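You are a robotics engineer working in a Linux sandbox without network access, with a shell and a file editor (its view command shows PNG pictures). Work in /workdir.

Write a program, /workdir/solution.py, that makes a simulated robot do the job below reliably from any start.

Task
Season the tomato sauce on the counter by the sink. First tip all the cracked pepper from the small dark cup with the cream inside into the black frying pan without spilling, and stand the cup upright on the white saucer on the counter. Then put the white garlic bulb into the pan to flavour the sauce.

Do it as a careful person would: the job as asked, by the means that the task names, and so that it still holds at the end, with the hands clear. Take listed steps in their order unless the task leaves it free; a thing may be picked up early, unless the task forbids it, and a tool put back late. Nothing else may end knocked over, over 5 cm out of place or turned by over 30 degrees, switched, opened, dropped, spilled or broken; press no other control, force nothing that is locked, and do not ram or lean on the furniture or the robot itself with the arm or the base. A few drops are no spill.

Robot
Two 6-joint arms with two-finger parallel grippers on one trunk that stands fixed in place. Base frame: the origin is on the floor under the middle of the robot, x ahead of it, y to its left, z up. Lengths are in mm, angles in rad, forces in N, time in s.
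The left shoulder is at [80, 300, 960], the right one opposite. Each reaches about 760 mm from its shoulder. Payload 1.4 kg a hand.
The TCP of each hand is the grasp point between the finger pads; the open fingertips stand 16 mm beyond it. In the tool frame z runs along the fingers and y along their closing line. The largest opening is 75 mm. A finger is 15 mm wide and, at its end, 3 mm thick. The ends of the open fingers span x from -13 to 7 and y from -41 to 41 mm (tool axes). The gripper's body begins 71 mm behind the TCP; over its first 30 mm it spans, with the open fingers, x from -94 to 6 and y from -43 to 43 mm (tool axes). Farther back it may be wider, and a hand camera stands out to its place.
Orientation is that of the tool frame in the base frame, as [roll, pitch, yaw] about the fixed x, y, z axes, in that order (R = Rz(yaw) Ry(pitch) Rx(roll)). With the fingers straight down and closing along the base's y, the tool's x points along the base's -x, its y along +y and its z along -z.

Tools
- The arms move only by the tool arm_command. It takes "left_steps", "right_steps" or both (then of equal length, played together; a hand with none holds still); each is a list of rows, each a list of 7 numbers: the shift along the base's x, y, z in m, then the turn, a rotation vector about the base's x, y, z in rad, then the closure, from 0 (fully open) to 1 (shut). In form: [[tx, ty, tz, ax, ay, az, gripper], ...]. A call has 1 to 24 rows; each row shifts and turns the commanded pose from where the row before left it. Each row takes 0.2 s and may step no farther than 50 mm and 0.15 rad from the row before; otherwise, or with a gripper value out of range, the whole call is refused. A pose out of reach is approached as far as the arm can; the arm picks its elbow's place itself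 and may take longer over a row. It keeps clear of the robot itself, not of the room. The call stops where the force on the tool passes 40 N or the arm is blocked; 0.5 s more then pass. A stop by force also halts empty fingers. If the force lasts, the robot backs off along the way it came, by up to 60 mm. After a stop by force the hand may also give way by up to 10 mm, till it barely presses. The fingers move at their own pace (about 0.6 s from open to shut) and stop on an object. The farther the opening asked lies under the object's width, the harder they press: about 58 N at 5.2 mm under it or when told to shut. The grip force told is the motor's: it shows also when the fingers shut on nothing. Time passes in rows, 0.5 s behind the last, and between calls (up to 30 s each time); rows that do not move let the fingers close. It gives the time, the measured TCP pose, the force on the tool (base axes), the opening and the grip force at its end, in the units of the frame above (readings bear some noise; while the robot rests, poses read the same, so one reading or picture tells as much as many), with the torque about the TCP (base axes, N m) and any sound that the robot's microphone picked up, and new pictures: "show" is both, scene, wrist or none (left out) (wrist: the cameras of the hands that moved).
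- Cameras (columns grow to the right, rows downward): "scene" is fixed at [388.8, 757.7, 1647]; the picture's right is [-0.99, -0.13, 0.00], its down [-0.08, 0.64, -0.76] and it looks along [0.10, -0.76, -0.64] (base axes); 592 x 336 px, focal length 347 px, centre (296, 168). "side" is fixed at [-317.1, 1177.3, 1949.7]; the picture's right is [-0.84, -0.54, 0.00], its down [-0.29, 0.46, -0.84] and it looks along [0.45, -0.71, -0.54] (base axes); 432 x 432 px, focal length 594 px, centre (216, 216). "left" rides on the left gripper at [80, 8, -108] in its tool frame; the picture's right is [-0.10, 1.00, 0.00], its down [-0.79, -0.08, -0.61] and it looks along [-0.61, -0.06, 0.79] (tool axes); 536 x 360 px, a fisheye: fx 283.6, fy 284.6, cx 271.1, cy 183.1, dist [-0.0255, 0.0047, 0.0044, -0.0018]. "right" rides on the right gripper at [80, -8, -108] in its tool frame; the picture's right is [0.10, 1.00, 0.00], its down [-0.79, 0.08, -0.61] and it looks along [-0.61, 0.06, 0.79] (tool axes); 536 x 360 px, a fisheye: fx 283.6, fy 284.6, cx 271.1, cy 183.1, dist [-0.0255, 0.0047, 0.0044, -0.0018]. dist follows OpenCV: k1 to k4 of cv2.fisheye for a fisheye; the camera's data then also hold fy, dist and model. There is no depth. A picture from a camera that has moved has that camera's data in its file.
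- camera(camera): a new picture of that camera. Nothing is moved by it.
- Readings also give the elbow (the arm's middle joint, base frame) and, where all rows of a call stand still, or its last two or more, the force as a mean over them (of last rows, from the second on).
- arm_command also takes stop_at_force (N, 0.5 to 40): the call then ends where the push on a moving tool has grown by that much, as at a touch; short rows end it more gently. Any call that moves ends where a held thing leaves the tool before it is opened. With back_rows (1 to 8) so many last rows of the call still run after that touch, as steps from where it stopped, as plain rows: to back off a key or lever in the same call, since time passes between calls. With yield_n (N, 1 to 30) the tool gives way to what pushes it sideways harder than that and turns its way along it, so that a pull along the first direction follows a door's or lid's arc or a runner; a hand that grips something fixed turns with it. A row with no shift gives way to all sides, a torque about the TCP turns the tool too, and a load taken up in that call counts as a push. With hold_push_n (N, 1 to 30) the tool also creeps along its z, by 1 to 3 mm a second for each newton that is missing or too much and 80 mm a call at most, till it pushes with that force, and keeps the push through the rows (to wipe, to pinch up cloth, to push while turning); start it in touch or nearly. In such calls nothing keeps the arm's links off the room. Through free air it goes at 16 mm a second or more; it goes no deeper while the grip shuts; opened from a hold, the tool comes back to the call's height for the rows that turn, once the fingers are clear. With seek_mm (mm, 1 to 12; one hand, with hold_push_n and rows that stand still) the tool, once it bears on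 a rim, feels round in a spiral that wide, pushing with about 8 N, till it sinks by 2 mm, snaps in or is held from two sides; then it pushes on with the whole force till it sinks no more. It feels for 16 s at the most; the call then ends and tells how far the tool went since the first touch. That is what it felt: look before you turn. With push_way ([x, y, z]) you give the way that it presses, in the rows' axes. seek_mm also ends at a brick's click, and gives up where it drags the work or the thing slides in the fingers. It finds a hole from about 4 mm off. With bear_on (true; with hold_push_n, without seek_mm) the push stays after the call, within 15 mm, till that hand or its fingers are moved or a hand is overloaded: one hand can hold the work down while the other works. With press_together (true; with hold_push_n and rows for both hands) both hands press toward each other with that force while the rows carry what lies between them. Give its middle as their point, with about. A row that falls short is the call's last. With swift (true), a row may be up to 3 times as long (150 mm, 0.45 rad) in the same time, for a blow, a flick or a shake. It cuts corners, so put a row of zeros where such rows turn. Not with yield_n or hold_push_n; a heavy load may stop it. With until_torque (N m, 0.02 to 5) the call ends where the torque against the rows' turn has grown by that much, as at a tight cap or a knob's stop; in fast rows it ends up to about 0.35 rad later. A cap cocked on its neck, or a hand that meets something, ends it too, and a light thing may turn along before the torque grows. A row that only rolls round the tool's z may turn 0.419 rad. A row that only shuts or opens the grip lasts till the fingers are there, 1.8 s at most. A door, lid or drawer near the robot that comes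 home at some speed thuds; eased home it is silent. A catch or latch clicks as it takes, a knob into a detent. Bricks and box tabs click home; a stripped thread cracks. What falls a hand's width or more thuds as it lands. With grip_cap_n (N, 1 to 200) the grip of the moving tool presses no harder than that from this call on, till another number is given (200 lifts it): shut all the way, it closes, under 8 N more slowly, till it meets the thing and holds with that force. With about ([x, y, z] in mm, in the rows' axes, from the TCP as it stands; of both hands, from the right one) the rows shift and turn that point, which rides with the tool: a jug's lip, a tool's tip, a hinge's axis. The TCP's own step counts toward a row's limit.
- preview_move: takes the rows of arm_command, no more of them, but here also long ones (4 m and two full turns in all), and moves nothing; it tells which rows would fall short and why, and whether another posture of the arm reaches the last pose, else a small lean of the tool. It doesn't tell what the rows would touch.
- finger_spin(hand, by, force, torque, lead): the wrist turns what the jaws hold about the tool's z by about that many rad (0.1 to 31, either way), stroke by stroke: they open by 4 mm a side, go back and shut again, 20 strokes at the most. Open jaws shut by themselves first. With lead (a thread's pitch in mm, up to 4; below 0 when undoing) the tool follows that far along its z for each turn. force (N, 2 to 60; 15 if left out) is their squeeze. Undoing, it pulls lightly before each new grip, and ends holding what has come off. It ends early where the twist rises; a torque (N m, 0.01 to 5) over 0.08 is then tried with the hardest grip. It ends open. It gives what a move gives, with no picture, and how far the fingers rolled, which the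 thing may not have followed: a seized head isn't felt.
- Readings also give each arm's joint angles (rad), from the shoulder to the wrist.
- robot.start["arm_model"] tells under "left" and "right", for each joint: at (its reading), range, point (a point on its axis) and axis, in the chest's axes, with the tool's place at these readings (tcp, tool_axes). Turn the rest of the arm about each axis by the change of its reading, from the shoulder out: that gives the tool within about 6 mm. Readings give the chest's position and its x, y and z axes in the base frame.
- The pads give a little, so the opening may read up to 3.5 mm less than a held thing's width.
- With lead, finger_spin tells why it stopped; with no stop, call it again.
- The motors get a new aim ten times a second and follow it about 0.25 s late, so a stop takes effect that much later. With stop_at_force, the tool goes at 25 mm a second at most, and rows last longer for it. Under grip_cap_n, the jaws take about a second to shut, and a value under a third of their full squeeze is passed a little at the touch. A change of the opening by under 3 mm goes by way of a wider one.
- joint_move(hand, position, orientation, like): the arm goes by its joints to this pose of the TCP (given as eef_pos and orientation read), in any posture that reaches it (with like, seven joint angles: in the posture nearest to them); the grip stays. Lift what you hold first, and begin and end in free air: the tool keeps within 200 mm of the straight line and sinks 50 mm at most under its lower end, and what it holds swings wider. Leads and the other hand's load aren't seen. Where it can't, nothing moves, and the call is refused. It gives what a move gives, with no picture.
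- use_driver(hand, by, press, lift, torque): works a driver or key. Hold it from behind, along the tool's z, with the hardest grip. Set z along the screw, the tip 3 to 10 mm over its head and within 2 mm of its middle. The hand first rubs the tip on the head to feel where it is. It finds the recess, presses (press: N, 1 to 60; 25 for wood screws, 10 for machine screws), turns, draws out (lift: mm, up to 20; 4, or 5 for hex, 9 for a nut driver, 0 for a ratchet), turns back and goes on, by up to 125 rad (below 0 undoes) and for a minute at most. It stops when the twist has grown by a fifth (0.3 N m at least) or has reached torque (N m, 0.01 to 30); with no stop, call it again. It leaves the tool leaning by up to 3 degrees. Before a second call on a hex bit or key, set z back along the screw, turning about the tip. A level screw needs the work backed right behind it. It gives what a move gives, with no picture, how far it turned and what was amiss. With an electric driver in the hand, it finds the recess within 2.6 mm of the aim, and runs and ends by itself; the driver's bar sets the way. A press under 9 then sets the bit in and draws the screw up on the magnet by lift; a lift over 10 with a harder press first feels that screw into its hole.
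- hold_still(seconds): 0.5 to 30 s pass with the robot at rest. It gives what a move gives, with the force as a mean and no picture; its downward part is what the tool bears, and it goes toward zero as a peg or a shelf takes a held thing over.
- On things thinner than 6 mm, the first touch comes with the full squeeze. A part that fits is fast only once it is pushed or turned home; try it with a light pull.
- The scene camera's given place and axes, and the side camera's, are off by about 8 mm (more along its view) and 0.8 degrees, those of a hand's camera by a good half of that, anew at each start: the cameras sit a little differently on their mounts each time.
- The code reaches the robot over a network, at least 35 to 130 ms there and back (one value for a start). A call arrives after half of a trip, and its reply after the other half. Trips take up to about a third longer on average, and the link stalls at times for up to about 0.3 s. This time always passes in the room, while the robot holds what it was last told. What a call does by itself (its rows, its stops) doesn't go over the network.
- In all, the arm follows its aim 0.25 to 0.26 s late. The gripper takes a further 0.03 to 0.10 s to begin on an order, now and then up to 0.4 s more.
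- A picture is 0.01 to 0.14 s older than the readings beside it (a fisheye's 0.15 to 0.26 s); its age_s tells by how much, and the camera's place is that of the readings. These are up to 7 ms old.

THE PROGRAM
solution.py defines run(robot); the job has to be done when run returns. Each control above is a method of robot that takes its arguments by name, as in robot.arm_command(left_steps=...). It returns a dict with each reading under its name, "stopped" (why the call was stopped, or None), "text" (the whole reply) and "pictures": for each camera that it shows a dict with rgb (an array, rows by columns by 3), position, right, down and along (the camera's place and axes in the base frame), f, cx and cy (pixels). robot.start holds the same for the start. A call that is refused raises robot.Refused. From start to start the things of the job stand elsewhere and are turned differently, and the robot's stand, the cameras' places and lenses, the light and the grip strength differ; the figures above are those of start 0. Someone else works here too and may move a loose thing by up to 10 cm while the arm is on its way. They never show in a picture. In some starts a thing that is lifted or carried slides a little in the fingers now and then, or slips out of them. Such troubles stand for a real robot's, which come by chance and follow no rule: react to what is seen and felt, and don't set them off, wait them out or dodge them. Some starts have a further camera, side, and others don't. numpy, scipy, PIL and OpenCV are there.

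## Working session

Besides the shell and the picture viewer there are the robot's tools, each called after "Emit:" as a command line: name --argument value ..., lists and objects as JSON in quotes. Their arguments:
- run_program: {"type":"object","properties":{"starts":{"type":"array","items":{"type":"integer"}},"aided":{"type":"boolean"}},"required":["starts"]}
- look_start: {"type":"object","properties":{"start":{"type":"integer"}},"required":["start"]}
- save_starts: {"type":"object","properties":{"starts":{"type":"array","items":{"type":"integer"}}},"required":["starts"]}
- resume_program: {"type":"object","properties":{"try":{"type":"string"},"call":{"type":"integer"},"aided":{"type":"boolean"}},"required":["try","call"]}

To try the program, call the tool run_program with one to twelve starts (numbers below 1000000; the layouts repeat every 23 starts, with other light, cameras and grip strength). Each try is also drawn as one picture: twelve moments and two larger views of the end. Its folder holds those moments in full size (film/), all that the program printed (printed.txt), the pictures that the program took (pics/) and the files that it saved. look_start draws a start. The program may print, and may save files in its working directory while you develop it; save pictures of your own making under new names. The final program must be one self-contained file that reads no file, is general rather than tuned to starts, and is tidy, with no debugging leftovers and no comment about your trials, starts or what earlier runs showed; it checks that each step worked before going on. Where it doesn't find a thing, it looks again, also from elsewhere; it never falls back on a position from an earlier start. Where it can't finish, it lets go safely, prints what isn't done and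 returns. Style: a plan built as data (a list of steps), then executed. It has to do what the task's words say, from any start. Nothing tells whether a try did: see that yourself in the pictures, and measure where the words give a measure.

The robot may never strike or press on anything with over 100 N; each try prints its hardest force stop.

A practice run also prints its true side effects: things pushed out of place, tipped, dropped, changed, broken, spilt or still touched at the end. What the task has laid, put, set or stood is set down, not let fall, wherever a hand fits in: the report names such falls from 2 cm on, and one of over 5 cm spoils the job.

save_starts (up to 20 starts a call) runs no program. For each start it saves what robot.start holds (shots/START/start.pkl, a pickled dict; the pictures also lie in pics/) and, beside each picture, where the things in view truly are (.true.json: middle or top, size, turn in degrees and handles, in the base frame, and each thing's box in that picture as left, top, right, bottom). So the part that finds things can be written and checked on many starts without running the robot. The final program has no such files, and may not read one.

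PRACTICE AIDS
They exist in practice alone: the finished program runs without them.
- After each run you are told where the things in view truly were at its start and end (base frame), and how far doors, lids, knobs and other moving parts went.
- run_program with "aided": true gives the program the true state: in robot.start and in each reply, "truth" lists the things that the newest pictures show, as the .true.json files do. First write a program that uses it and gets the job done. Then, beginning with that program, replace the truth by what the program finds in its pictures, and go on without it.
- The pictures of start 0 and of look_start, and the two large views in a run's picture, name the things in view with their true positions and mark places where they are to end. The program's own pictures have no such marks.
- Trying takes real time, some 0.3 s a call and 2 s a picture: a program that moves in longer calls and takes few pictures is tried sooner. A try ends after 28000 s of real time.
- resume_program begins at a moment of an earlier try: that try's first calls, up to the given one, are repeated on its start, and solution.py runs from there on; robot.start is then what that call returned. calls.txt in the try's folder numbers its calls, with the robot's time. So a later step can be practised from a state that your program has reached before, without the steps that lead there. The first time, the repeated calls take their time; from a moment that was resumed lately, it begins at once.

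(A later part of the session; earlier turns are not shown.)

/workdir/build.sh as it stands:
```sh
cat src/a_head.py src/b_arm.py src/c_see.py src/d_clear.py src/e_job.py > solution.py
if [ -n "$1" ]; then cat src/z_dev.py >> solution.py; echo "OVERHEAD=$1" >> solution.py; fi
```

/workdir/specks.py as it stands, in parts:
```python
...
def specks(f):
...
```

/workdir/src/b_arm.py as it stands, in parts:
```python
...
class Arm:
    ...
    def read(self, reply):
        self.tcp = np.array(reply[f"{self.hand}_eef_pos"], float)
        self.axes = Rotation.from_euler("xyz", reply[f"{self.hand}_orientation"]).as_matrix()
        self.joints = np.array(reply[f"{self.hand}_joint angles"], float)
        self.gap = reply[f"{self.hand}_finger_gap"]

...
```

```bash
cd /workdir && for s in 146 141; do awk '{printf "%s%s ", $2, ($4=="camera"?"c":"")}' runs/022_start$s/calls.txt; echo; done; cat moves.py slides.py td.py | head -80; python - <<'EOF'
import glob
from specks import specks
for r in sorted(glob.glob('runs/02[45678]_*')+glob.glob('runs/03[135]_*')):
    p=open(r+'/printed.txt').read().split('\n')[0]
    if "'to'" in p or 'Could' in p or '{' not in p or r.endswith('141'): continue
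    s=specks(sorted(glob.glob(r+'/pics/*_left.png'))[-1]); print(r[5:].replace('start',''),s and s[0],p[p.index('{'):].replace("'","").replace(' ','').replace(',sweep:(0,0,0)','').replace(',pause:0',''),end=' | ')
EOF
```

```text
2.6 2.6c 6.9 7.0c 10.0 10.1c 14.7 15.5 17.3 17.3c 19.8 20.5 20.6c 20.7c 24.0 27.7 27.8c 33.5 37.0 42.4 43.4 46.0 46.0c 48.3 48.4c 50.0 50.7 51.5 52.3 53.0 53.8 53.8c 55.9 57.5 59.3 59.3c 62.8 62.9c 67.9 68.0c 71.9 72.7 74.4 76.8 79.4 79.4c 81.3 82.1 82.8 83.6 84.4 85.2 86.0 86.7 87.5 88.2 88.3c 90.5 92.1 93.5 93.5c 99.5 
1.4 3.4 3.5c 7.1 9.1 9.2c 12.3 12.4c 16.9 17.6 19.6 19.7c 22.2 23.0 23.1c 23.2c 26.4 30.0 30.1c 35.9 39.5 44.9 46.0 48.4 48.5c 50.9 51.0c 52.8 53.5 54.4 55.1 55.9 56.0c 58.1 59.5 61.5 61.6c 65.7 65.8c 71.0 71.1c 75.7 76.5 78.3 80.7 83.3 83.4c 85.4 86.1 86.9 87.7 88.5 89.4 90.2 91.0 91.8 92.6 92.7c 94.8 96.4 97.8 97.9c 103.4 
import pickle,sys,glob,numpy as np
np.set_printoptions(precision=0,suppress=True,linewidth=200)
for r in sorted(glob.glob('runs/'+sys.argv[1])):
    log=pickle.load(open(r+'/log.pkl','rb')); P={}
    for i,l in enumerate(log):
        for t in l.get('truth',[]):
            n=t['name']; c=np.array(t['centre'])
            free=n in('frying pan','saucer','sponge') or (n=='garlic bulb' and 'garlic' not in l.get('step',''))
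            if free and n in P and np.linalg.norm(c-P[n][0])>2.5: print(r[5:],P[n][1],'->',i,l['step'],list(l['args'])[0],n,c-P[n][0],l.get('left_eef_pos'),l.get('left_ft_force'))
            P[n]=c,i
import pickle,glob,sys,numpy as np
from scipy.spatial.transform import Rotation as R
np.set_printoptions(precision=0,suppress=True,linewidth=200)
for r in sorted(glob.glob('runs/'+sys.argv[1])):
    try: L=pickle.load(open(r+'/log.pkl','rb'))
    except OSError: continue
    out=r[5:8]+'_'+r[14:]
    for h,name in(('left','pepper cup'),('right','garlic bulb')):
        G=[l for l in L[1:] if h+'_steps' in l.get('args',{}) and l['args'][h+'_steps'][0][6]==1]
        if not G: continue
        A=R.from_euler('xyz',G[0][h+'_orientation']).as_matrix(); g=[l[h+'_finger_gap'] for l in G]
        out+=' | %.0fN lean %.2f '%(G[0][h+'_grip_force'],np.arccos(-A[2,2]))+' '.join('%s%.1f'%('' if i==0 else '%s%d:'%(G[i].get('step','x')[:2],i),x) for i,x in enumerate(g) if i==0 or abs(x-g[i-1])>0.25)
    H=[l['seen']['find_hold'] for l in L[1:] if l.get('seen',{}).get('find_hold') is not None]
    print(out,*[H[i][0] for i in(0,-1) if H])
from ev import *
import sys
from multiprocessing import Pool
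def one(d):
    v=view(d); name='saucer' if d['cam']=='left' else 'pan'; L=LOOKS[name]
    C=list(candidates(v,L)); F=[fit_outline(v,L,c) for c in C]
    return d['id'],name,d['seen'],[(np.r_[f[0][:3]-d['P'][name],f[0][3:]*57].round().astype(int).tolist(),round(f[1],2)) for f in F if f[1]>0.3 or apart(f[0],d['P'][name])<55],len(C)
if __name__=='__main__':
    cv2.setNumThreads(1)
    D=[d for d in hand_pics('runs/'+sys.argv[1]+'*') if d['tcp'][2]<945 and ((d['cam']=='left' and d['step']=='stand_cup') or d['step']=='add_garlic')]
    for r in Pool().map(one,D): print(r[0],r[1],r[3],r[4])
024_120 0 {off:(0,-115,0),pace:0.035} | 024_125 3 {off:(0,-115,0),pace:0.035} | 024_129 0 {off:(0,0,0),pace:0.01} | 024_134 1 {off:(0,-30,0),pace:0.035,sweep:(0,-130,0)} | 024_140 5 {off:(0,0,0),pace:0.01} | 024_146 0 {off:(0,-115,0),pace:0.035} | 025_125 3 {pace:0.14,off:(0,-30,0)} | 025_129 1 {pace:0.14,off:(0,-30,0)} | 025_134 2 {pace:0.14,off:(0,-30,0)} | 025_140 2 {pace:0.14,off:(0,-30,0)} | 025_146 2 {pace:0.14,off:(0,-30,0)} | 026_120 3 {} | 026_125 0 {off:(0,-135,0)} | 026_129 2 {off:(0,0,-25)} | 026_134 0 {off:(-25,-112,0)} | 026_140 4 {off:(0,0,-25)} | 026_146 0 {off:(0,-135,0)} | 027_134 4 {cap:15} | 027_140 2 {cap:15} | 028_125 1 {off:(0,-30,35)} | 028_134 1 {off:(0,-30,80)} | 028_140 2 {off:(0,-30,80)} | 028_146 2 {off:(0,-30,35)} | 031_125 1 {off:(25,-35,0),steady:1} | 031_129 2 {off:(25,-35,0),depth:21.0,delay:1.7} | 031_134 0 {off:(25,-35,0),depth:10.0,delay:3.3} | 031_140 0 {off:(25,-35,0),steady:1} | 033_125 1 {off:(25,-35,0),dip:1} | 033_140 1 {off:(25,-35,0),dip:1} | 033_146 2 {off:(25,-35,0),dip:1} | 035_125 2 {off:(25,-35,0),close:3,then:(10,25),slow:1} | 035_134 2 {off:(25,-35,0),close:3,then:(10,25,200),slow:1} | 035_146 2 {off:(25,-35,0),close:3,then:(8,)} | 
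```

```bash
cd /workdir && sh build.sh && wc -l src/*.py solution.py && cat src/a_head.py src/b_arm.py
```

```text
    77 src/a_head.py
   172 src/b_arm.py
   293 src/c_see.py
   160 src/d_clear.py
   330 src/e_job.py
   501 src/stage1_solution.py
    17 src/x_close.py
    25 src/x_fault.py
    17 src/x_fault2.py
     8 src/x_nopour.py
    25 src/x_pinch.py
    35 src/x_pours.py
    10 src/x_spill.py
     8 src/x_survey.py
    24 src/x_var.py
    31 src/x_watch.py
    32 src/z_dev.py
    32 src/z_stage1.py
  1032 solution.py
  2829 total
"""Season the sauce: tip the pepper into the pan, stand the cup on the saucer, add the garlic.

The left hand pinches the cup's wall (the cup is wider than the jaws open), the right
hand takes the garlic. Lengths are in mm and angles in rad, in the base frame.
"""
from collections import Counter, namedtuple
from contextlib import suppress
from copy import copy
from functools import partial
from itertools import product

import cv2
import numpy as np
from scipy.ndimage import map_coordinates
from scipy.optimize import least_squares
from scipy.spatial.transform import Rotation

COUNTER = 870.0
CUP_RADIUS, CUP_FOOT_RADIUS, CUP_HEIGHT, CUP_DEPTH = 38.5, 30.0, 51.0, 45.0
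CUP_WALL_RADIUS, CUP_WALL_SLOPE = 34.0, 0.115
SAUCER_RADIUS, SAUCER_HEIGHT, SAUCER_WELL = 88.0, 25.0, 14.0
PAN_RADIUS, PAN_HEIGHT, PAN_FLOOR = 154.0, 62.0, 7.0
SAUCE_RADIUS, SAUCE_LEVEL = 120.0, 14.0
GARLIC_RADIUS, GARLIC_WAIST = 27.5, 21.0
SPONGE_RADIUS, SPONGE_HEIGHT = 52.0, 32.0

FULL_GAP = 75.0
PINCH_GAP, PINCH_DEPTH = 40.0, 16.0
POUR_TILTS = np.linspace(0.1, 2.15, 14)
HOLDING_TILT, EMPTYING_TILT = 1.25, 1.92
CARRY_CLEARANCE, POUR_CLEARANCE = 45.0, 25.0

UP = np.array([0.0, 0.0, 1.0])


class Setback(Exception):
    """A step did not work; the plan may go back and try again."""


def turn(vector):
    return Rotation.from_rotvec(vector).as_matrix()


def turn_between(start, end):
    return Rotation.from_matrix(end @ start.T).as_rotvec()


def turn_onto(start, end):
    """The smallest turn that takes one unit vector to another."""
    axis = np.cross(start, end)
    size = np.linalg.norm(axis) + 1e-12
    return turn(axis / size * np.arctan2(size, start @ end))


def unit(vector):
    return vector / np.linalg.norm(vector, axis=-1, keepdims=True)


def at_height(point, height):
    """The point over `point` that lies `height` above the counter."""
    return np.array([point[0], point[1], COUNTER + height])


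def apart(a, b):
    """Level distance between two points."""
    return float(np.hypot(a[0] - b[0], a[1] - b[1]))


def ahead(heading):
    return np.array([np.cos(heading), np.sin(heading), 0.0])


def tool_axes(heading, lean, bank=0.0):
    """Fingers down, leant forward by `lean`, banked about the forward line, facing `heading`."""
    return turn(heading * UP) @ turn([bank, 0, 0]) @ turn([0, -lean, 0]) @ np.diag([-1.0, 1.0, -1.0])


# ---------------------------------------------------------------- arms

class Arm:
    """One arm: its kinematics, its last readings and the pose it is told to hold."""

    JOINT_MARGIN = 0.14
    LEAST_ELBOW_BEND = 0.7

    def __init__(self, robot, hand):
        self.robot, self.hand = robot, hand
        model = robot.start["arm_model"][hand]
        chest, chest_axes = np.array(robot.start["chest position"]), np.array(robot.start["chest axes"])
        self.zero = np.array(model["at"])
        self.pivots = np.array(model["point"]) @ chest_axes + chest
        self.joint_axes = np.array(model["axis"]) @ chest_axes
        self.zero_tcp = np.array(model["tcp"]) @ chest_axes + chest
        self.zero_axes = (np.array(model["tool_axes"]) @ chest_axes).T
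        limits = np.array(model["range"])
        self.free = limits[:, 1] > limits[:, 0]
        self.low = limits[:, 0] + self.JOINT_MARGIN * self.free
        self.high = limits[:, 1] - self.JOINT_MARGIN * self.free
        self.low[3] = self.LEAST_ELBOW_BEND
        self.read(robot.start)
        self.aim, self.aim_axes = self.tcp, self.axes
        self.closure = 0.0
        self.load = None
        self.camera_offset = None

    def read(self, reply):
        self.tcp = np.array(reply[f"{self.hand}_eef_pos"], float)
        self.axes = Rotation.from_euler("xyz", reply[f"{self.hand}_orientation"]).as_matrix()
        self.joints = np.array(reply[f"{self.hand}_joint angles"], float)
        self.gap = reply[f"{self.hand}_finger_gap"]

    def heading_to(self, point):
        return np.arctan2(point[1] - self.pivots[0, 1], point[0] - self.pivots[0, 0])

    def forward(self, joints):
        """TCP, tool axes, and a point on and the direction of each joint's axis."""
        axes, shift = np.eye(3), np.zeros(3)
        pivots, directions = [], []
        turns = turn(self.joint_axes * (joints - self.zero)[:, None])
        for pivot, direction, own in zip(self.pivots, self.joint_axes, turns):
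            pivots.append(axes @ pivot + shift)
            directions.append(axes @ direction)
            shift = shift + axes @ (pivot - own @ pivot)
            axes = axes @ own
        return axes @ self.zero_tcp + shift, axes @ self.zero_axes, np.array(pivots), np.array(directions)

    def nearest(self, tcp, axes, joints):
        """The joints, TCP and tool axes that come closest to a pose, position before orientation."""
        lever = 40.0
        joints = np.clip(joints, self.low, self.high)
        for _ in range(40):
            now, now_axes, pivots, directions = self.forward(joints)
            error = np.r_[tcp - now, lever * turn_between(now_axes, axes)]
            jacobian = np.vstack([np.cross(directions, now - pivots).T, lever * directions.T])
            for _ in range(3):
                step = np.linalg.solve(jacobian.T @ jacobian + 30.0 * np.eye(7), jacobian.T @ error)
                stuck = ((joints <= self.low) & (step < 0)) | ((joints >= self.high) & (step > 0))
                if not stuck.any():
                    break
                jacobian[:, stuck] = 0.0
            size = np.abs(step).max()
            if size < 2e-4:
                break
            joints = np.clip(joints + step * min(1.0, 0.3 / size), self.low, self.high)
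        return (joints, *self.forward(joints)[:2])

    def reaches(self, tcp, axes):
        _, got, got_axes = self.nearest(tcp, axes, self.zero)
        return np.linalg.norm(got - tcp) < 1.0 and np.linalg.norm(turn_between(got_axes, axes)) < 0.01

    def send(self, rows):
        """Play rows; raise a Setback if the arm is stopped or loses what it holds."""
        for first in range(0, len(rows), 24):
            part = np.array(rows[first:first + 24], float)
            steps = [[*(row[:3] / 1000.0).tolist(), *row[3:].tolist(), self.closure] for row in part]
            reply = self.robot.arm_command(**{f"{self.hand}_steps": steps})
            self.read(reply)
            for row in part:
                self.aim, self.aim_axes = self.aim + row[:3], turn(row[3:]) @ self.aim_axes
            fell_short = "out of reach" in reply["text"]
            wanted = self.aim
            if reply["stopped"] or fell_short:
                self.aim, self.aim_axes = self.tcp, self.axes
            if self.load and (self.gap < 1.5 or "left the tool" in (reply["stopped"] or "")):
                lost, self.load = self.load, None
                raise Setback(f"the {lost} slipped out of the fingers")
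            if reply["stopped"]:
                raise Setback(f"the {self.hand} arm was stopped: {reply['stopped']}")
            if fell_short and np.linalg.norm(wanted - self.tcp) > 35.0:
                raise Setback(f"the {self.hand} arm fell short of its aim")

    def follow(self, poses, pace=35.0, turn_pace=0.12, rest=0):
        """Go through poses in rows of at most `pace` mm and `turn_pace` rad, keeping within reach."""
        rows, joints = [], self.joints
        start, start_axes = last, last_axes = self.aim, self.aim_axes
        for end, end_axes in poses:
            swing = turn_between(start_axes, end_axes)
            count = int(max(np.linalg.norm(end - start) / pace, np.linalg.norm(swing) / turn_pace)) + 1
            for share in np.arange(1, count + 1) / count:
                wanted = start + share * (end - start), turn(share * swing) @ start_axes
                before, (joints, tcp, axes) = joints, self.nearest(*wanted, joints)
                row = np.r_[tcp - last, turn_between(last_axes, axes)]
                pieces = 1 + int(max(np.linalg.norm(row[:3]) / 48.0, np.linalg.norm(row[3:]) / 0.145,
                                     np.abs(joints - before).max() / 0.2))
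                rows += [row / pieces] * pieces
                last, last_axes = tcp, axes
            start, start_axes = end, end_axes
        self.send(rows + [np.zeros(6)] * rest)

    def go(self, tcp, axes, **how):
        self.follow([(tcp, axes)], **how)

    def shift(self, by, **how):
        self.go(self.aim + by, self.aim_axes, **how)

    def travel(self, tcp, axes):
        """Go to a pose and come to rest there, coming down late so that a load clears what lies between."""
        over = self.aim + 0.8 * (tcp - self.aim)
        over[2] = max(tcp[2], min(self.aim[2], tcp[2] + 50.0))
        self.follow([(over, axes), (tcp, axes)], pace=28.0 if self.load else 35.0, rest=2)

    def settle(self, tcp):
        """Move the aim until the soft joints have brought the tool to `tcp`, or until it rests on something."""
        for _ in range(3):
            miss = tcp - self.tcp
            size = np.linalg.norm(miss)
            if size < 3.0 or np.linalg.norm(self.aim - self.tcp) > 22.0:
                break
            self.shift(miss * min(0.85, 10.0 / size))
        if self.aim[2] < self.tcp[2] - 15.0:
            self.shift((self.tcp[2] - 5.0 - self.aim[2]) * UP)

    def ease(self):
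        """Take the aim back over the tool, so that it no longer presses sideways on anything."""
        if apart(self.aim, self.tcp) > 8.0:
            self.shift((self.tcp - self.aim) * [1.0, 1.0, 0.0])

    def rise_to(self, level, pace=20.0):
        """Go straight up until the TCP reads at least `level`."""
        for _ in range(3):
            if self.tcp[2] >= level - 3.0:
                break
            self.shift((level + 5.0 - self.tcp[2]) * UP, pace=pace)

    def lower(self, tcp, axes):
        """Bring the held thing down towards `tcp`, and on until it stops sinking."""
        self.go(tcp + 18.0 * UP, axes, pace=15.0)
        stalls = 0
        for _ in range(18):
            before = self.tcp[2]
            self.shift(np.r_[0.5 * (tcp - self.tcp)[:2], -5.0])
            stalls = stalls + 1 if before - self.tcp[2] < 1.8 else 0
            if stalls >= (2 if self.tcp[2] < tcp[2] + 12.0 else 3):
                return
        raise Setback(f"nothing was felt under the {self.load}")

    def set_gap(self, gap):
        """Ask for an opening; the fingers go there during the next move."""
        self.closure = float(max(0.0, 1.0 - gap / FULL_GAP))
        self.load = None

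    def grip(self, gap):
        self.set_gap(gap)
        self.wait(5)

    def wait(self, rows):
        self.send([np.zeros(6)] * rows)
```

```bash
cd /workdir && cat src/d_clear.py
```

```text
# ---------------------------------------------------------------- choosing poses

def hand_spheres(gap):
    """The fingers, gripper body, wrist and hand camera as spheres (x, y, z, radius) in the tool frame."""
    half = gap / 2
    finger = [(3, half, 12, 4), (-9, half, 12, 4), (1, half + 3, -8, 6), (-14, half + 3, -8, 6),
              (-1, half + 7, -28, 8), (-24, half + 7, -28, 8), (-4, half + 12, -55, 11),
              (-40, half + 12, -55, 11), (-84, half + 12, -62, 11), (-84, 33, -90, 11), (-4, 33, -90, 11)]
    body = [(-44, 0, -130, 35), (-44, 0, -180, 38), (-105, 0, -170, 38), (-44, 0, -240, 45),
            (20, 0, -128, 9), (45, 0, -124, 9), (66, 0, -120, 9), (87, 0, -117, 22)]
    return np.array(finger + [(x, -y, z, r) for x, y, z, r in finger] + body, float)


def off_disc(points, centre, radius, height):
    """Distance of points from an upright cylinder that stands on the counter."""
    out = np.hypot(*(points - centre)[:, :2].T) - radius
    over = points[:, 2] - COUNTER - height
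    return np.hypot(np.maximum(out, 0), np.maximum(over, 0)) + np.minimum(np.maximum(out, over), 0)


def off_pan(points, centre, inside):
    """Distance of points from the pan; for a hand that works inside it, from its sloping wall."""
    if not inside:
        return off_disc(points, centre, PAN_RADIUS, PAN_HEIGHT)
    out = np.hypot(*(points - centre)[:, :2].T)
    slope = unit(np.array([PAN_RADIUS - SAUCE_RADIUS, PAN_HEIGHT - PAN_FLOOR]))
    inward = (SAUCE_RADIUS - out) * slope[1] + (points[:, 2] - COUNTER - PAN_FLOOR) * slope[0]
    return np.maximum(off_disc(points, centre, PAN_RADIUS, PAN_HEIGHT), inward)


def clearance(tcp, axes, gap, places):
    """How far the hand stays from the things around it, and its camera from the counter."""
    spheres = hand_spheres(gap)
    points, radii = tcp + spheres[:, :3] @ axes.T, spheres[:, 3]
    distances = {
        "pan": lambda place: off_pan(points, place, apart(tcp, place) < SAUCE_RADIUS),
        "saucer": lambda place: off_disc(points, place, SAUCER_RADIUS, SAUCER_HEIGHT),
        "sponge": lambda place: off_disc(points, place, SPONGE_RADIUS, SPONGE_HEIGHT),
        "cup": lambda place: off_disc(points, place, CUP_RADIUS, place[2] - COUNTER),
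        "wall": lambda place: points[:, 1] - place[1] - 4.0,
    }
    gaps = [(distances[name](place) - radii).min() for name, place in places.items() if name in distances]
    return min(gaps + [points[-1, 2] - radii[-1] - COUNTER])


# A pose to work in, the pose above it from which to look first, and how little it is liked.
Reach = namedtuple("Reach", "tcp axes hover hover_axes cost")


def best_reach(arm, options, gap, places):
    """The option that the arm can take with the most room, less its own cost."""
    def merit(pair):
        room, option = pair
        return min(room, 20.0) + 3.0 * min(room, 6.0) - option.cost

    rooms = [(clearance(option.tcp, option.axes, gap, places), option) for option in options]
    for room, option in sorted(rooms, key=merit, reverse=True):
        if room > -12.0 and arm.reaches(option.tcp, option.axes) and arm.reaches(option.hover, option.hover_axes):
            return option
    raise Setback(f"the {arm.hand} hand cannot reach there")


def cup_pinches(arm, rim):
    """Pinches on the left side of the cup's wall, the pads lying along its slope."""
    for swing in np.arange(-0.75, 0.76, 0.15):
        heading = arm.heading_to(rim) + swing
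        tcp = rim + CUP_WALL_RADIUS * ahead(heading + np.pi / 2) + 4.0 * ahead(heading) - PINCH_DEPTH * UP
        hover = tcp + 75.0 * UP - 35.0 * ahead(heading)
        for lean in np.arange(0.62, 1.2, 0.04):
            cost = 8.0 * abs(swing) + 20.0 * abs(lean - 0.78)
            axes = tool_axes(heading, lean, -CUP_WALL_SLOPE)
            yield Reach(tcp, axes, hover, axes, cost)


def upright_axes(hold, heading):
    """The tool axes that keep the pinched cup upright while the fingers face `heading`."""
    axes = tool_axes(0.0, 0.78)
    axes = turn_onto(axes @ hold.axis, UP) @ axes
    return turn((heading - np.arctan2(-axes[0, 1], axes[1, 1])) * UP) @ axes


def cup_stands(hold, arm, saucer):
    """Ways to stand the cup in the saucer's well, a little short because the hand creeps on at the touch."""
    outward = arm.heading_to(saucer)
    rim = saucer + (SAUCER_WELL - SAUCER_HEIGHT + CUP_HEIGHT) * UP - 5.0 * ahead(outward)
    for swing in np.arange(-0.6, 0.61, 0.15):
        for tilt in np.arange(-0.3, 0.31, 0.1):
            axes = turn(tilt * ahead(outward + np.pi / 2)) @ upright_axes(hold, outward + swing)
            tcp = rim - axes @ hold.rim
            yield Reach(tcp, axes, tcp + 50.0 * UP - 25.0 * ahead(outward), axes, 8.0 * abs(swing) + 100.0 * abs(tilt))


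def peering_pose(arm, place, distance):
    """A pose from which the hand's camera looks down on a place, as steeply as the arm allows."""
    def pose(lean):
        axes = tool_axes(arm.heading_to(place), lean)
        return place - axes @ [15.0, 0.0, distance], axes

    return pose(0.06 + next((lean for lean in np.arange(0.1, 0.7, 0.04) if arm.reaches(*pose(lean))), 0.7))


def garlic_grasps(wall, arm, bulb):
    """Grasps round the bulb's waist; beside the pan or the wall, only a turned or banked hand has room."""
    outward = arm.heading_to(bulb)
    hover = bulb + 75.0 * UP - 25.0 * ahead(outward)
    if wall is not None:
        hover[1] = max(hover[1], wall[1] + 95.0)
    for swing, lean, bank in product(np.arange(-1.8, 1.21, 0.15), np.arange(0.1, 0.95, 0.07), np.arange(-2, 3) * 0.12):
        axes = tool_axes(outward + swing, lean, bank)
        tcp = bulb + UP + axes @ [2.0, 0.0, -30.0 * abs(bank)]
        hover_axes = tool_axes(outward + np.clip(swing, -0.15, 0.3), max(lean, 0.45))
        yield Reach(tcp, axes, hover, hover_axes, 7.0 * abs(swing) + 15.0 * abs(lean - 0.42) + 35.0 * abs(bank))


def garlic_rests(arm, pan):
    """Ways to set the bulb down in the sauce, on this side of the pepper in its middle."""
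    outward = arm.heading_to(pan)
    picked_lean = np.arccos(-arm.axes[2, 2])
    for short in (0.0, 15.0, 30.0, 45.0, 60.0, 75.0):
        tcp = at_height(pan, SAUCE_LEVEL + GARLIC_WAIST) - short * ahead(outward)
        hover = tcp + 85.0 * UP - 25.0 * ahead(outward)
        for lean in np.arange(0.1, 0.95, 0.05):
            axes = tool_axes(outward, lean)
            yield Reach(tcp, axes, hover, axes, 0.2 * abs(short - 45.0) + 10.0 * abs(lean - picked_lean))


def pouring_path(arm, hold, pan):
    """Poses that tip the cup away from the pinch, from upright to past level, its lip over the pan's middle."""
    spheres = hand_spheres(arm.gap)
    away = np.array([0.0, -1.0, 0.0])

    def posture(free):
        joints = arm.zero.copy()
        joints[arm.free] = free
        return arm.forward(joints)

    def misfit(free, tilt, before, stiffness):
        floor = COUNTER + PAN_HEIGHT + np.interp(tilt, [0.4, HOLDING_TILT], [CARRY_CLEARANCE, POUR_CLEARANCE])
        tcp, axes, pivots, _ = posture(free)
        rim, axis = tcp + axes @ hold.rim, axes @ hold.axis
        downhill = unit(axis[2] * axis - UP + 0.02 * axes @ away)
        lip = rim + CUP_RADIUS * downhill
        heel = rim - CUP_HEIGHT * axis + CUP_FOOT_RADIUS * downhill
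        lows = np.r_[tcp[2] + spheres[:, :3] @ axes[2] - spheres[:, 3], pivots[4:, 2] - 40.0, lip[2], heel[2]]
        return np.r_[600.0 * (np.arccos(np.clip(axis[2], -1, 1)) - tilt),
                     (0.1 + 0.6 * min(1.0, tilt / 0.9) ** 2) * (lip + 15.0 * away - pan)[:2],
                     0.25 * (lip[2] - floor),
                     3.0 * np.minimum(lows - floor, 0.0),
                     25.0 * (axes.T @ downhill - away),
                     stiffness * (free - before)]

    bounds = arm.low[arm.free], arm.high[arm.free]
    free = np.array([-arm.heading_to(pan) - 0.1, 0.8, 1.7, -1.2, 0.9, -1.8])
    path = []
    for tilt in POUR_TILTS[::-1]:
        free = least_squares(misfit, free, bounds=bounds, args=(tilt, free, 40.0 if path else 3.0), max_nfev=40).x
        path.append(posture(free)[:2])
    return path[::-1]
```

```bash
cd /workdir && cat src/e_job.py
```

```text
# ---------------------------------------------------------------- the job

SAG = 12.0 * UP

# The TCP's height from which a hand with this load passes over everything on the counter.
SAFE_LEVEL = {None: COUNTER + 125.0, "garlic": COUNTER + 130.0, "cup": COUNTER + 150.0}

# Poses from which a hand's camera overlooks the counter: TCP, heading and lean.
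LOOKOUTS = {
    "left": [((340, 250, 1090), -0.2, 0.45), ((470, 180, 1090), -0.2, 0.65),
             ((300, 300, 1060), 0.15, 0.2), ((460, 320, 1080), 0.15, 0.6), ((350, 110, 1080), -0.5, 0.25)],
    "right": [((330, -220, 1090), 0.15, 0.55), ((440, -150, 1100), 0.25, 0.6),
              ((300, -210, 1060), 0.0, 0.2), ((440, -200, 1090), -0.15, 0.45)],
}

PEPPER_IN = "the pepper is in the pan"
CUP_STOOD = "the cup stands on the saucer"
GARLIC_IN = "the garlic is in the pan"
GOALS = PEPPER_IN, CUP_STOOD, GARLIC_IN
CUP_HELD, GARLIC_HELD = "the cup is held", "the garlic is held"
SAUCER_FOUND, PAN_FOUND = "the saucer is found", "the pan is found"


class Job:
    """What is known of the room, what is done, and the steps that the plan is made of."""

    def __init__(self, robot):
        self.robot = robot
        self.arms = {hand: Arm(robot, hand) for hand in ("left", "right")}
        self.left, self.right = self.arms["left"], self.arms["right"]
        self.places = {}
        self.times_missed = Counter()
        self.picked_at = {}
        self.lowered_onto = {}
        self.hold = None
        self.done = set()

    def facts(self):
        held = {f"the {arm.load} is held" for arm in self.arms.values() if arm.load}
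        return self.done | held | {f"the {name} is found" for name in self.places}

    def view(self, arm):
        """A new picture from the hand's camera; it also shows whether the cup has slid in the fingers."""
        view = View(self.robot.camera(camera=arm.hand)["pictures"][arm.hand], arm.tcp)
        if arm.camera_offset is None and arm.gap > FULL_GAP - 1.0:
            arm.camera_offset = find_camera_offset(view, arm.axes)
        if arm.camera_offset is not None:
            view.eye = view.eye + arm.axes @ arm.camera_offset
        solids = finger_solids(arm.gap)
        if arm.load == "cup":
            self.hold = find_hold(view, arm.tcp, arm.axes, self.hold) or self.hold
            solids.append(cup_solid(self.hold))
        for solid in solids:
            view.hide(arm.tcp + solid @ arm.axes.T)
        if arm.load == "garlic":
            view.hide(garlic_outline(arm.tcp, view.eye, circle(16)))
        return view

    def possible(self, name, place):
        """A thing stays near where it was last seen, and the garlic is not a part of the crockery."""
        if name in self.places and apart(place, self.places[name]) > 160.0:
            return False
        crockery = [other for other in ("cup", "saucer") if other in self.places and name == "garlic"]
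        return all(apart(place, self.places[other]) > LOOKS[other].radius + GARLIC_RADIUS for other in crockery)

    def note(self, view, name):
        """Remember where the thing and its neighbour are; gives the view put right by the thing, if that is seen."""
        found = find(view, name, partial(self.possible, name))
        if found is None:
            return None
        self.places[name], view = found
        if name == "cup":
            view.hide(cup_solid(Hold(self.places[name], UP)))
        if name in NEIGHBOURS:
            neighbour, finder = NEIGHBOURS[name]
            beside = finder(view, self.places[name])
            if beside is not None:
                self.places[neighbour] = beside
        return view

    def expect(self, arm, name):
        if not self.note(self.view(arm), name):
            del self.places[name]
            self.times_missed[name] += 1
            raise Setback(f"the {name} is not seen where it was expected")

    def to_lookout(self, arm, index=0):
        lookouts = LOOKOUTS[arm.hand]
        tcp, heading, lean = lookouts[index % len(lookouts)]
        if np.linalg.norm(arm.aim - tcp) > 5.0:
            arm.rise_to(SAFE_LEVEL[arm.load], pace=35.0)
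            arm.go(np.array(tcp, float), tool_axes(heading, lean), rest=2)

    def locate(self, hand, *names):
        """Find things afresh: from this hand's lookouts, then from those of the other hand if it is empty."""
        missing = list(names)
        first = sum(self.times_missed[name] for name in names)
        for name in names:
            self.places.pop(name, None)
        helpers = [arm for arm in self.arms.values() if arm.hand != hand and not arm.load]
        for arm in [self.arms[hand], *helpers]:
            for index in range(len(LOOKOUTS[arm.hand])):
                self.to_lookout(arm, first + index)
                view = self.view(arm)
                for name in missing:
                    view = self.note(view, name) or view
                missing = [name for name in missing if name not in self.places]
                if not missing:
                    break
            self.to_lookout(arm)
            if not missing:
                return
        raise Setback(f"the {' and the '.join(missing)} cannot be found")

    def hover(self, arm, name, options, gap):
        """Hover by the thing until it is seen where it was expected; gives the way down to it."""
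        level = COUNTER + LOOKS[name].height
        for _ in range(4):
            expected = np.r_[self.places[name][:2], max(self.places[name][2], level)]
            around = {other: place for other, place in self.places.items() if other != (arm.load or name)}
            reach = best_reach(arm, options(arm, expected), gap, around)
            arm.travel(reach.hover, reach.hover_axes)
            self.expect(arm, name)
            moved = self.places[name] - expected
            if apart(self.places[name], expected) < 25.0 and abs(self.places[name][2] - level) < 38.0:
                return reach._replace(tcp=reach.tcp + moved, hover=reach.hover + moved)
            # The joints read differently after a rise than after a descent, so every look follows a descent.
            arm.shift(45.0 * UP - 30.0 * ahead(arm.heading_to(arm.tcp)))
        raise Setback(f"the {name} is not seen twice in one place")

    def take(self, arm, name, options, gap, widths):
        """Close the fingers on the thing and make sure by their opening that they have it."""
        arm.set_gap(gap)
        reach = self.picked_at[name] = self.hover(arm, name, options, gap)
        above = reach.tcp + 45.0 * UP + 0.15 * (reach.hover - reach.tcp) * [1.0, 1.0, 0.0]
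        arm.follow([(stop, reach.axes) for stop in (arm.aim, above, reach.tcp)], pace=15.0)
        arm.settle(reach.tcp)
        seen_too_low = max(0.0, COUNTER + LOOKS[name].height - self.places[name][2])
        if apart(arm.tcp, reach.tcp) > 12.0 or arm.tcp[2] > reach.tcp[2] + 12.0 + seen_too_low:
            raise Setback(f"the fingers do not get down to the {name}")
        arm.grip(0.0)
        if not widths[0] < arm.gap < widths[1]:
            raise Setback(f"the fingers missed the {name}")
        arm.load = name

    def lift(self, arm, hanging):
        """Raise a load that hangs so far below the TCP until it clears the pan's rim."""
        arm.ease()
        height = PAN_HEIGHT + CARRY_CLEARANCE + hanging
        back = -30.0 * ahead(arm.heading_to(arm.tcp))
        stops = arm.aim + 35.0 * UP, at_height(arm.aim + back, height) + SAG
        arm.follow([(stop, arm.aim_axes) for stop in stops], pace=18.0, rest=1)
        arm.rise_to(COUNTER + height)

    def set_down(self, arm, onto, options, gap):
        """Lower the load until it rests, and let go once two looks agree on where the thing under it is."""
        reach = self.hover(arm, onto, options, gap)
        earlier = self.lowered_onto.get(onto)
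        expected = self.lowered_onto[onto] = self.places[onto]
        arm.lower(reach.tcp, reach.axes)
        if earlier is None or apart(earlier, expected) > 25.0:
            if not self.note(self.view(arm), onto) or apart(self.places[onto], expected) > 25.0:
                raise Setback(f"the {onto} is not seen under the {arm.load}")
        self.let_go(arm, reach)

    def let_go(self, arm, reach):
        name, place = arm.load, arm.tcp
        self.places[name] = place + arm.axes @ self.hold.rim if name == "cup" else place
        arm.grip(arm.gap + 25.0)
        arm.go(arm.tcp + 65.0 * UP - 10.0 * ahead(arm.heading_to(place)), reach.axes, pace=18.0)

    def pinch_depth(self):
        """Look how far the TCP lies below the rim of the pinched cup."""
        self.view(self.left)
        return self.hold.rim @ self.hold.axis

    def pick_cup(self):
        arm = self.left
        self.take(arm, "cup", cup_pinches, PINCH_GAP, (2.0, 22.0))
        self.hold = Hold(arm.axes.T @ (self.places["cup"] - arm.tcp), arm.axes.T @ UP)
        depth = self.pinch_depth()
        if depth < 3.0:
            arm.load = None
            raise Setback("the fingers have only the cup's lip")
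        self.lift(arm, CUP_HEIGHT - depth)
        if self.pinch_depth() < 0.0:
            self.put_back("left")
            raise Setback("the cup slid down to the fingertips")

    def pour(self):
        arm, pan = self.left, self.places["pan"]
        path = [(tcp + SAG, axes) for tcp, axes in pouring_path(arm, self.hold, pan)]
        brink = int(np.searchsorted(POUR_TILTS, HOLDING_TILT))
        arm.travel(*path[0])
        arm.follow(path[1:brink], pace=25.0, rest=1)
        if not self.note(self.view(self.right), "pan") or apart(self.places["pan"], pan) > 35.0:
            arm.follow(path[brink - 2::-1], pace=25.0)
            raise Setback("the pan is not seen under the cup")
        arm.follow(path[brink:], pace=20.0, turn_pace=0.035, rest=4)
        reached = np.arccos((arm.axes @ self.hold.axis)[2])
        if reached > EMPTYING_TILT:
            self.done.add(PEPPER_IN)
        arm.follow(path[-2::-1])
        if PEPPER_IN not in self.done:
            raise Setback("the cup did not tip far enough")

    def stand_cup(self):
        arm, saucer = self.left, self.places["saucer"]
        heading = arm.heading_to(saucer)
        beside = at_height(saucer, 170.0) - 70.0 * ahead(heading) - 40.0 * ahead(heading + np.pi / 2)
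        arm.go(beside, upright_axes(self.hold, heading), rest=2)
        self.expect(arm, "saucer")
        self.set_down(arm, "saucer", partial(cup_stands, self.hold), PINCH_GAP)

    def check_cup(self):
        """Look into the cup from above: it has to be empty and upright near the saucer's middle."""
        arm = self.left
        arm.set_gap(FULL_GAP)
        for distance in (80.0, 115.0):
            arm.go(*peering_pose(arm, self.places["cup"], distance), rest=2)
            view = self.note(self.view(arm), "cup")
            if view and pepper_share(view, self.places["cup"]) > 0.1:
                self.done.discard(PEPPER_IN)
                raise Setback("some pepper is left in the cup")
            if view and self.note(view, "saucer"):
                break
        else:
            self.locate("left", "cup", "saucer")
        if apart(self.places["cup"], self.places["saucer"]) > 28.0:
            raise Setback("the cup stands off the saucer's middle")
        self.done.add(CUP_STOOD)

    def pick_garlic(self):
        self.take(self.right, "garlic", partial(garlic_grasps, self.places.get("wall")), FULL_GAP, (35.0, 68.0))
        self.lift(self.right, GARLIC_WAIST)

    def add_garlic(self):
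        self.set_down(self.right, "pan", garlic_rests, FULL_GAP)

    def check_garlic(self):
        """Look at the bulb and the pan together, from just above them or else from farther off."""
        arm = self.right
        arm.go(*peering_pose(arm, self.places["garlic"], 110.0), rest=2)
        view = self.note(self.view(arm), "pan")
        if not (view and self.note(view, "garlic")):
            self.locate("right", "pan", "garlic")
        if apart(self.places["garlic"], self.places["pan"]) > SAUCE_RADIUS:
            raise Setback("the garlic does not lie in the sauce")
        self.done.add(GARLIC_IN)

    def clear(self, hand):
        self.to_lookout(self.arms[hand])

    def regroup(self):
        """After a setback: free any empty fingers and come straight up."""
        for arm in self.arms.values():
            with suppress(Setback):
                if not arm.load and arm.closure == 1.0:
                    arm.grip(arm.gap + 25.0)
                arm.ease()
                arm.rise_to(SAFE_LEVEL[arm.load])
            if not arm.load:
                arm.set_gap(FULL_GAP)

    def put_back(self, hand):
        """Set whatever the hand still holds down where it was picked up."""
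        arm = self.arms[hand]
        if arm.load:
            reach = self.picked_at[arm.load]
            if arm.load == "cup":
                reach = reach._replace(tcp=self.places["cup"] - reach.axes @ self.hold.rim)
            arm.travel(reach.hover, reach.axes)
            arm.lower(reach.tcp, reach.axes)
            self.let_go(arm, reach)


# ---------------------------------------------------------------- the plan

# A step is skipped while any fact in `unless` holds, so after a setback the plan can be run again from its top.
Step = namedtuple("Step", "name action arguments unless")

PLAN = [
    Step("find the cup and the saucer", Job.locate, ("left", "cup", "saucer"), {CUP_HELD, CUP_STOOD}),
    Step("find the pan", Job.locate, ("right", "pan"), {CUP_HELD, CUP_STOOD}),
    Step("pick up the cup", Job.pick_cup, (), {CUP_HELD, CUP_STOOD}),
    Step("find the pan again", Job.locate, ("right", "pan"), {PEPPER_IN}),
    Step("tip the pepper into the pan", Job.pour, (), {PEPPER_IN}),
    Step("find the saucer again", Job.locate, ("left", "saucer"), {SAUCER_FOUND, CUP_STOOD}),
    Step("stand the cup on the saucer", Job.stand_cup, (), {CUP_STOOD}),
    Step("check the cup", Job.check_cup, (), {CUP_STOOD}),
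    Step("take the left hand clear", Job.clear, ("left",), set()),
    Step("find the pan and the garlic", Job.locate, ("right", "pan", "garlic"), {GARLIC_HELD, GARLIC_IN}),
    Step("pick up the garlic", Job.pick_garlic, (), {GARLIC_HELD, GARLIC_IN}),
    Step("find the pan again", Job.locate, ("right", "pan"), {PAN_FOUND, GARLIC_IN}),
    Step("put the garlic into the pan", Job.add_garlic, (), {GARLIC_IN}),
    Step("check the garlic", Job.check_garlic, (), {GARLIC_IN}),
    Step("take the right hand clear", Job.clear, ("right",), set()),
]

WAY_OUT = [
    Step("put the cup back", Job.put_back, ("left",), set()),
    Step("take the left hand clear", Job.clear, ("left",), set()),
    Step("put the garlic back", Job.put_back, ("right",), set()),
    Step("take the right hand clear", Job.clear, ("right",), set()),
]

ATTEMPTS = 8


def execute(job, steps):
    """Take the steps in order; tells whether all of them worked."""
    for step in steps:
        if step.unless & job.facts():
            continue
        try:
            step.action(job, *step.arguments)
        except (Setback, job.robot.Refused) as trouble:
            print(f"Could not {step.name}: {trouble}.")
            job.regroup()
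            return False
    return True


def run(robot):
    job = Job(robot)
    if not any(execute(job, PLAN) for _ in range(ATTEMPTS)):
        for step in WAY_OUT:
            execute(job, [step])
    for goal in GOALS:
        print(f"{'Done' if goal in job.done else 'NOT done'}: {goal}.")
```

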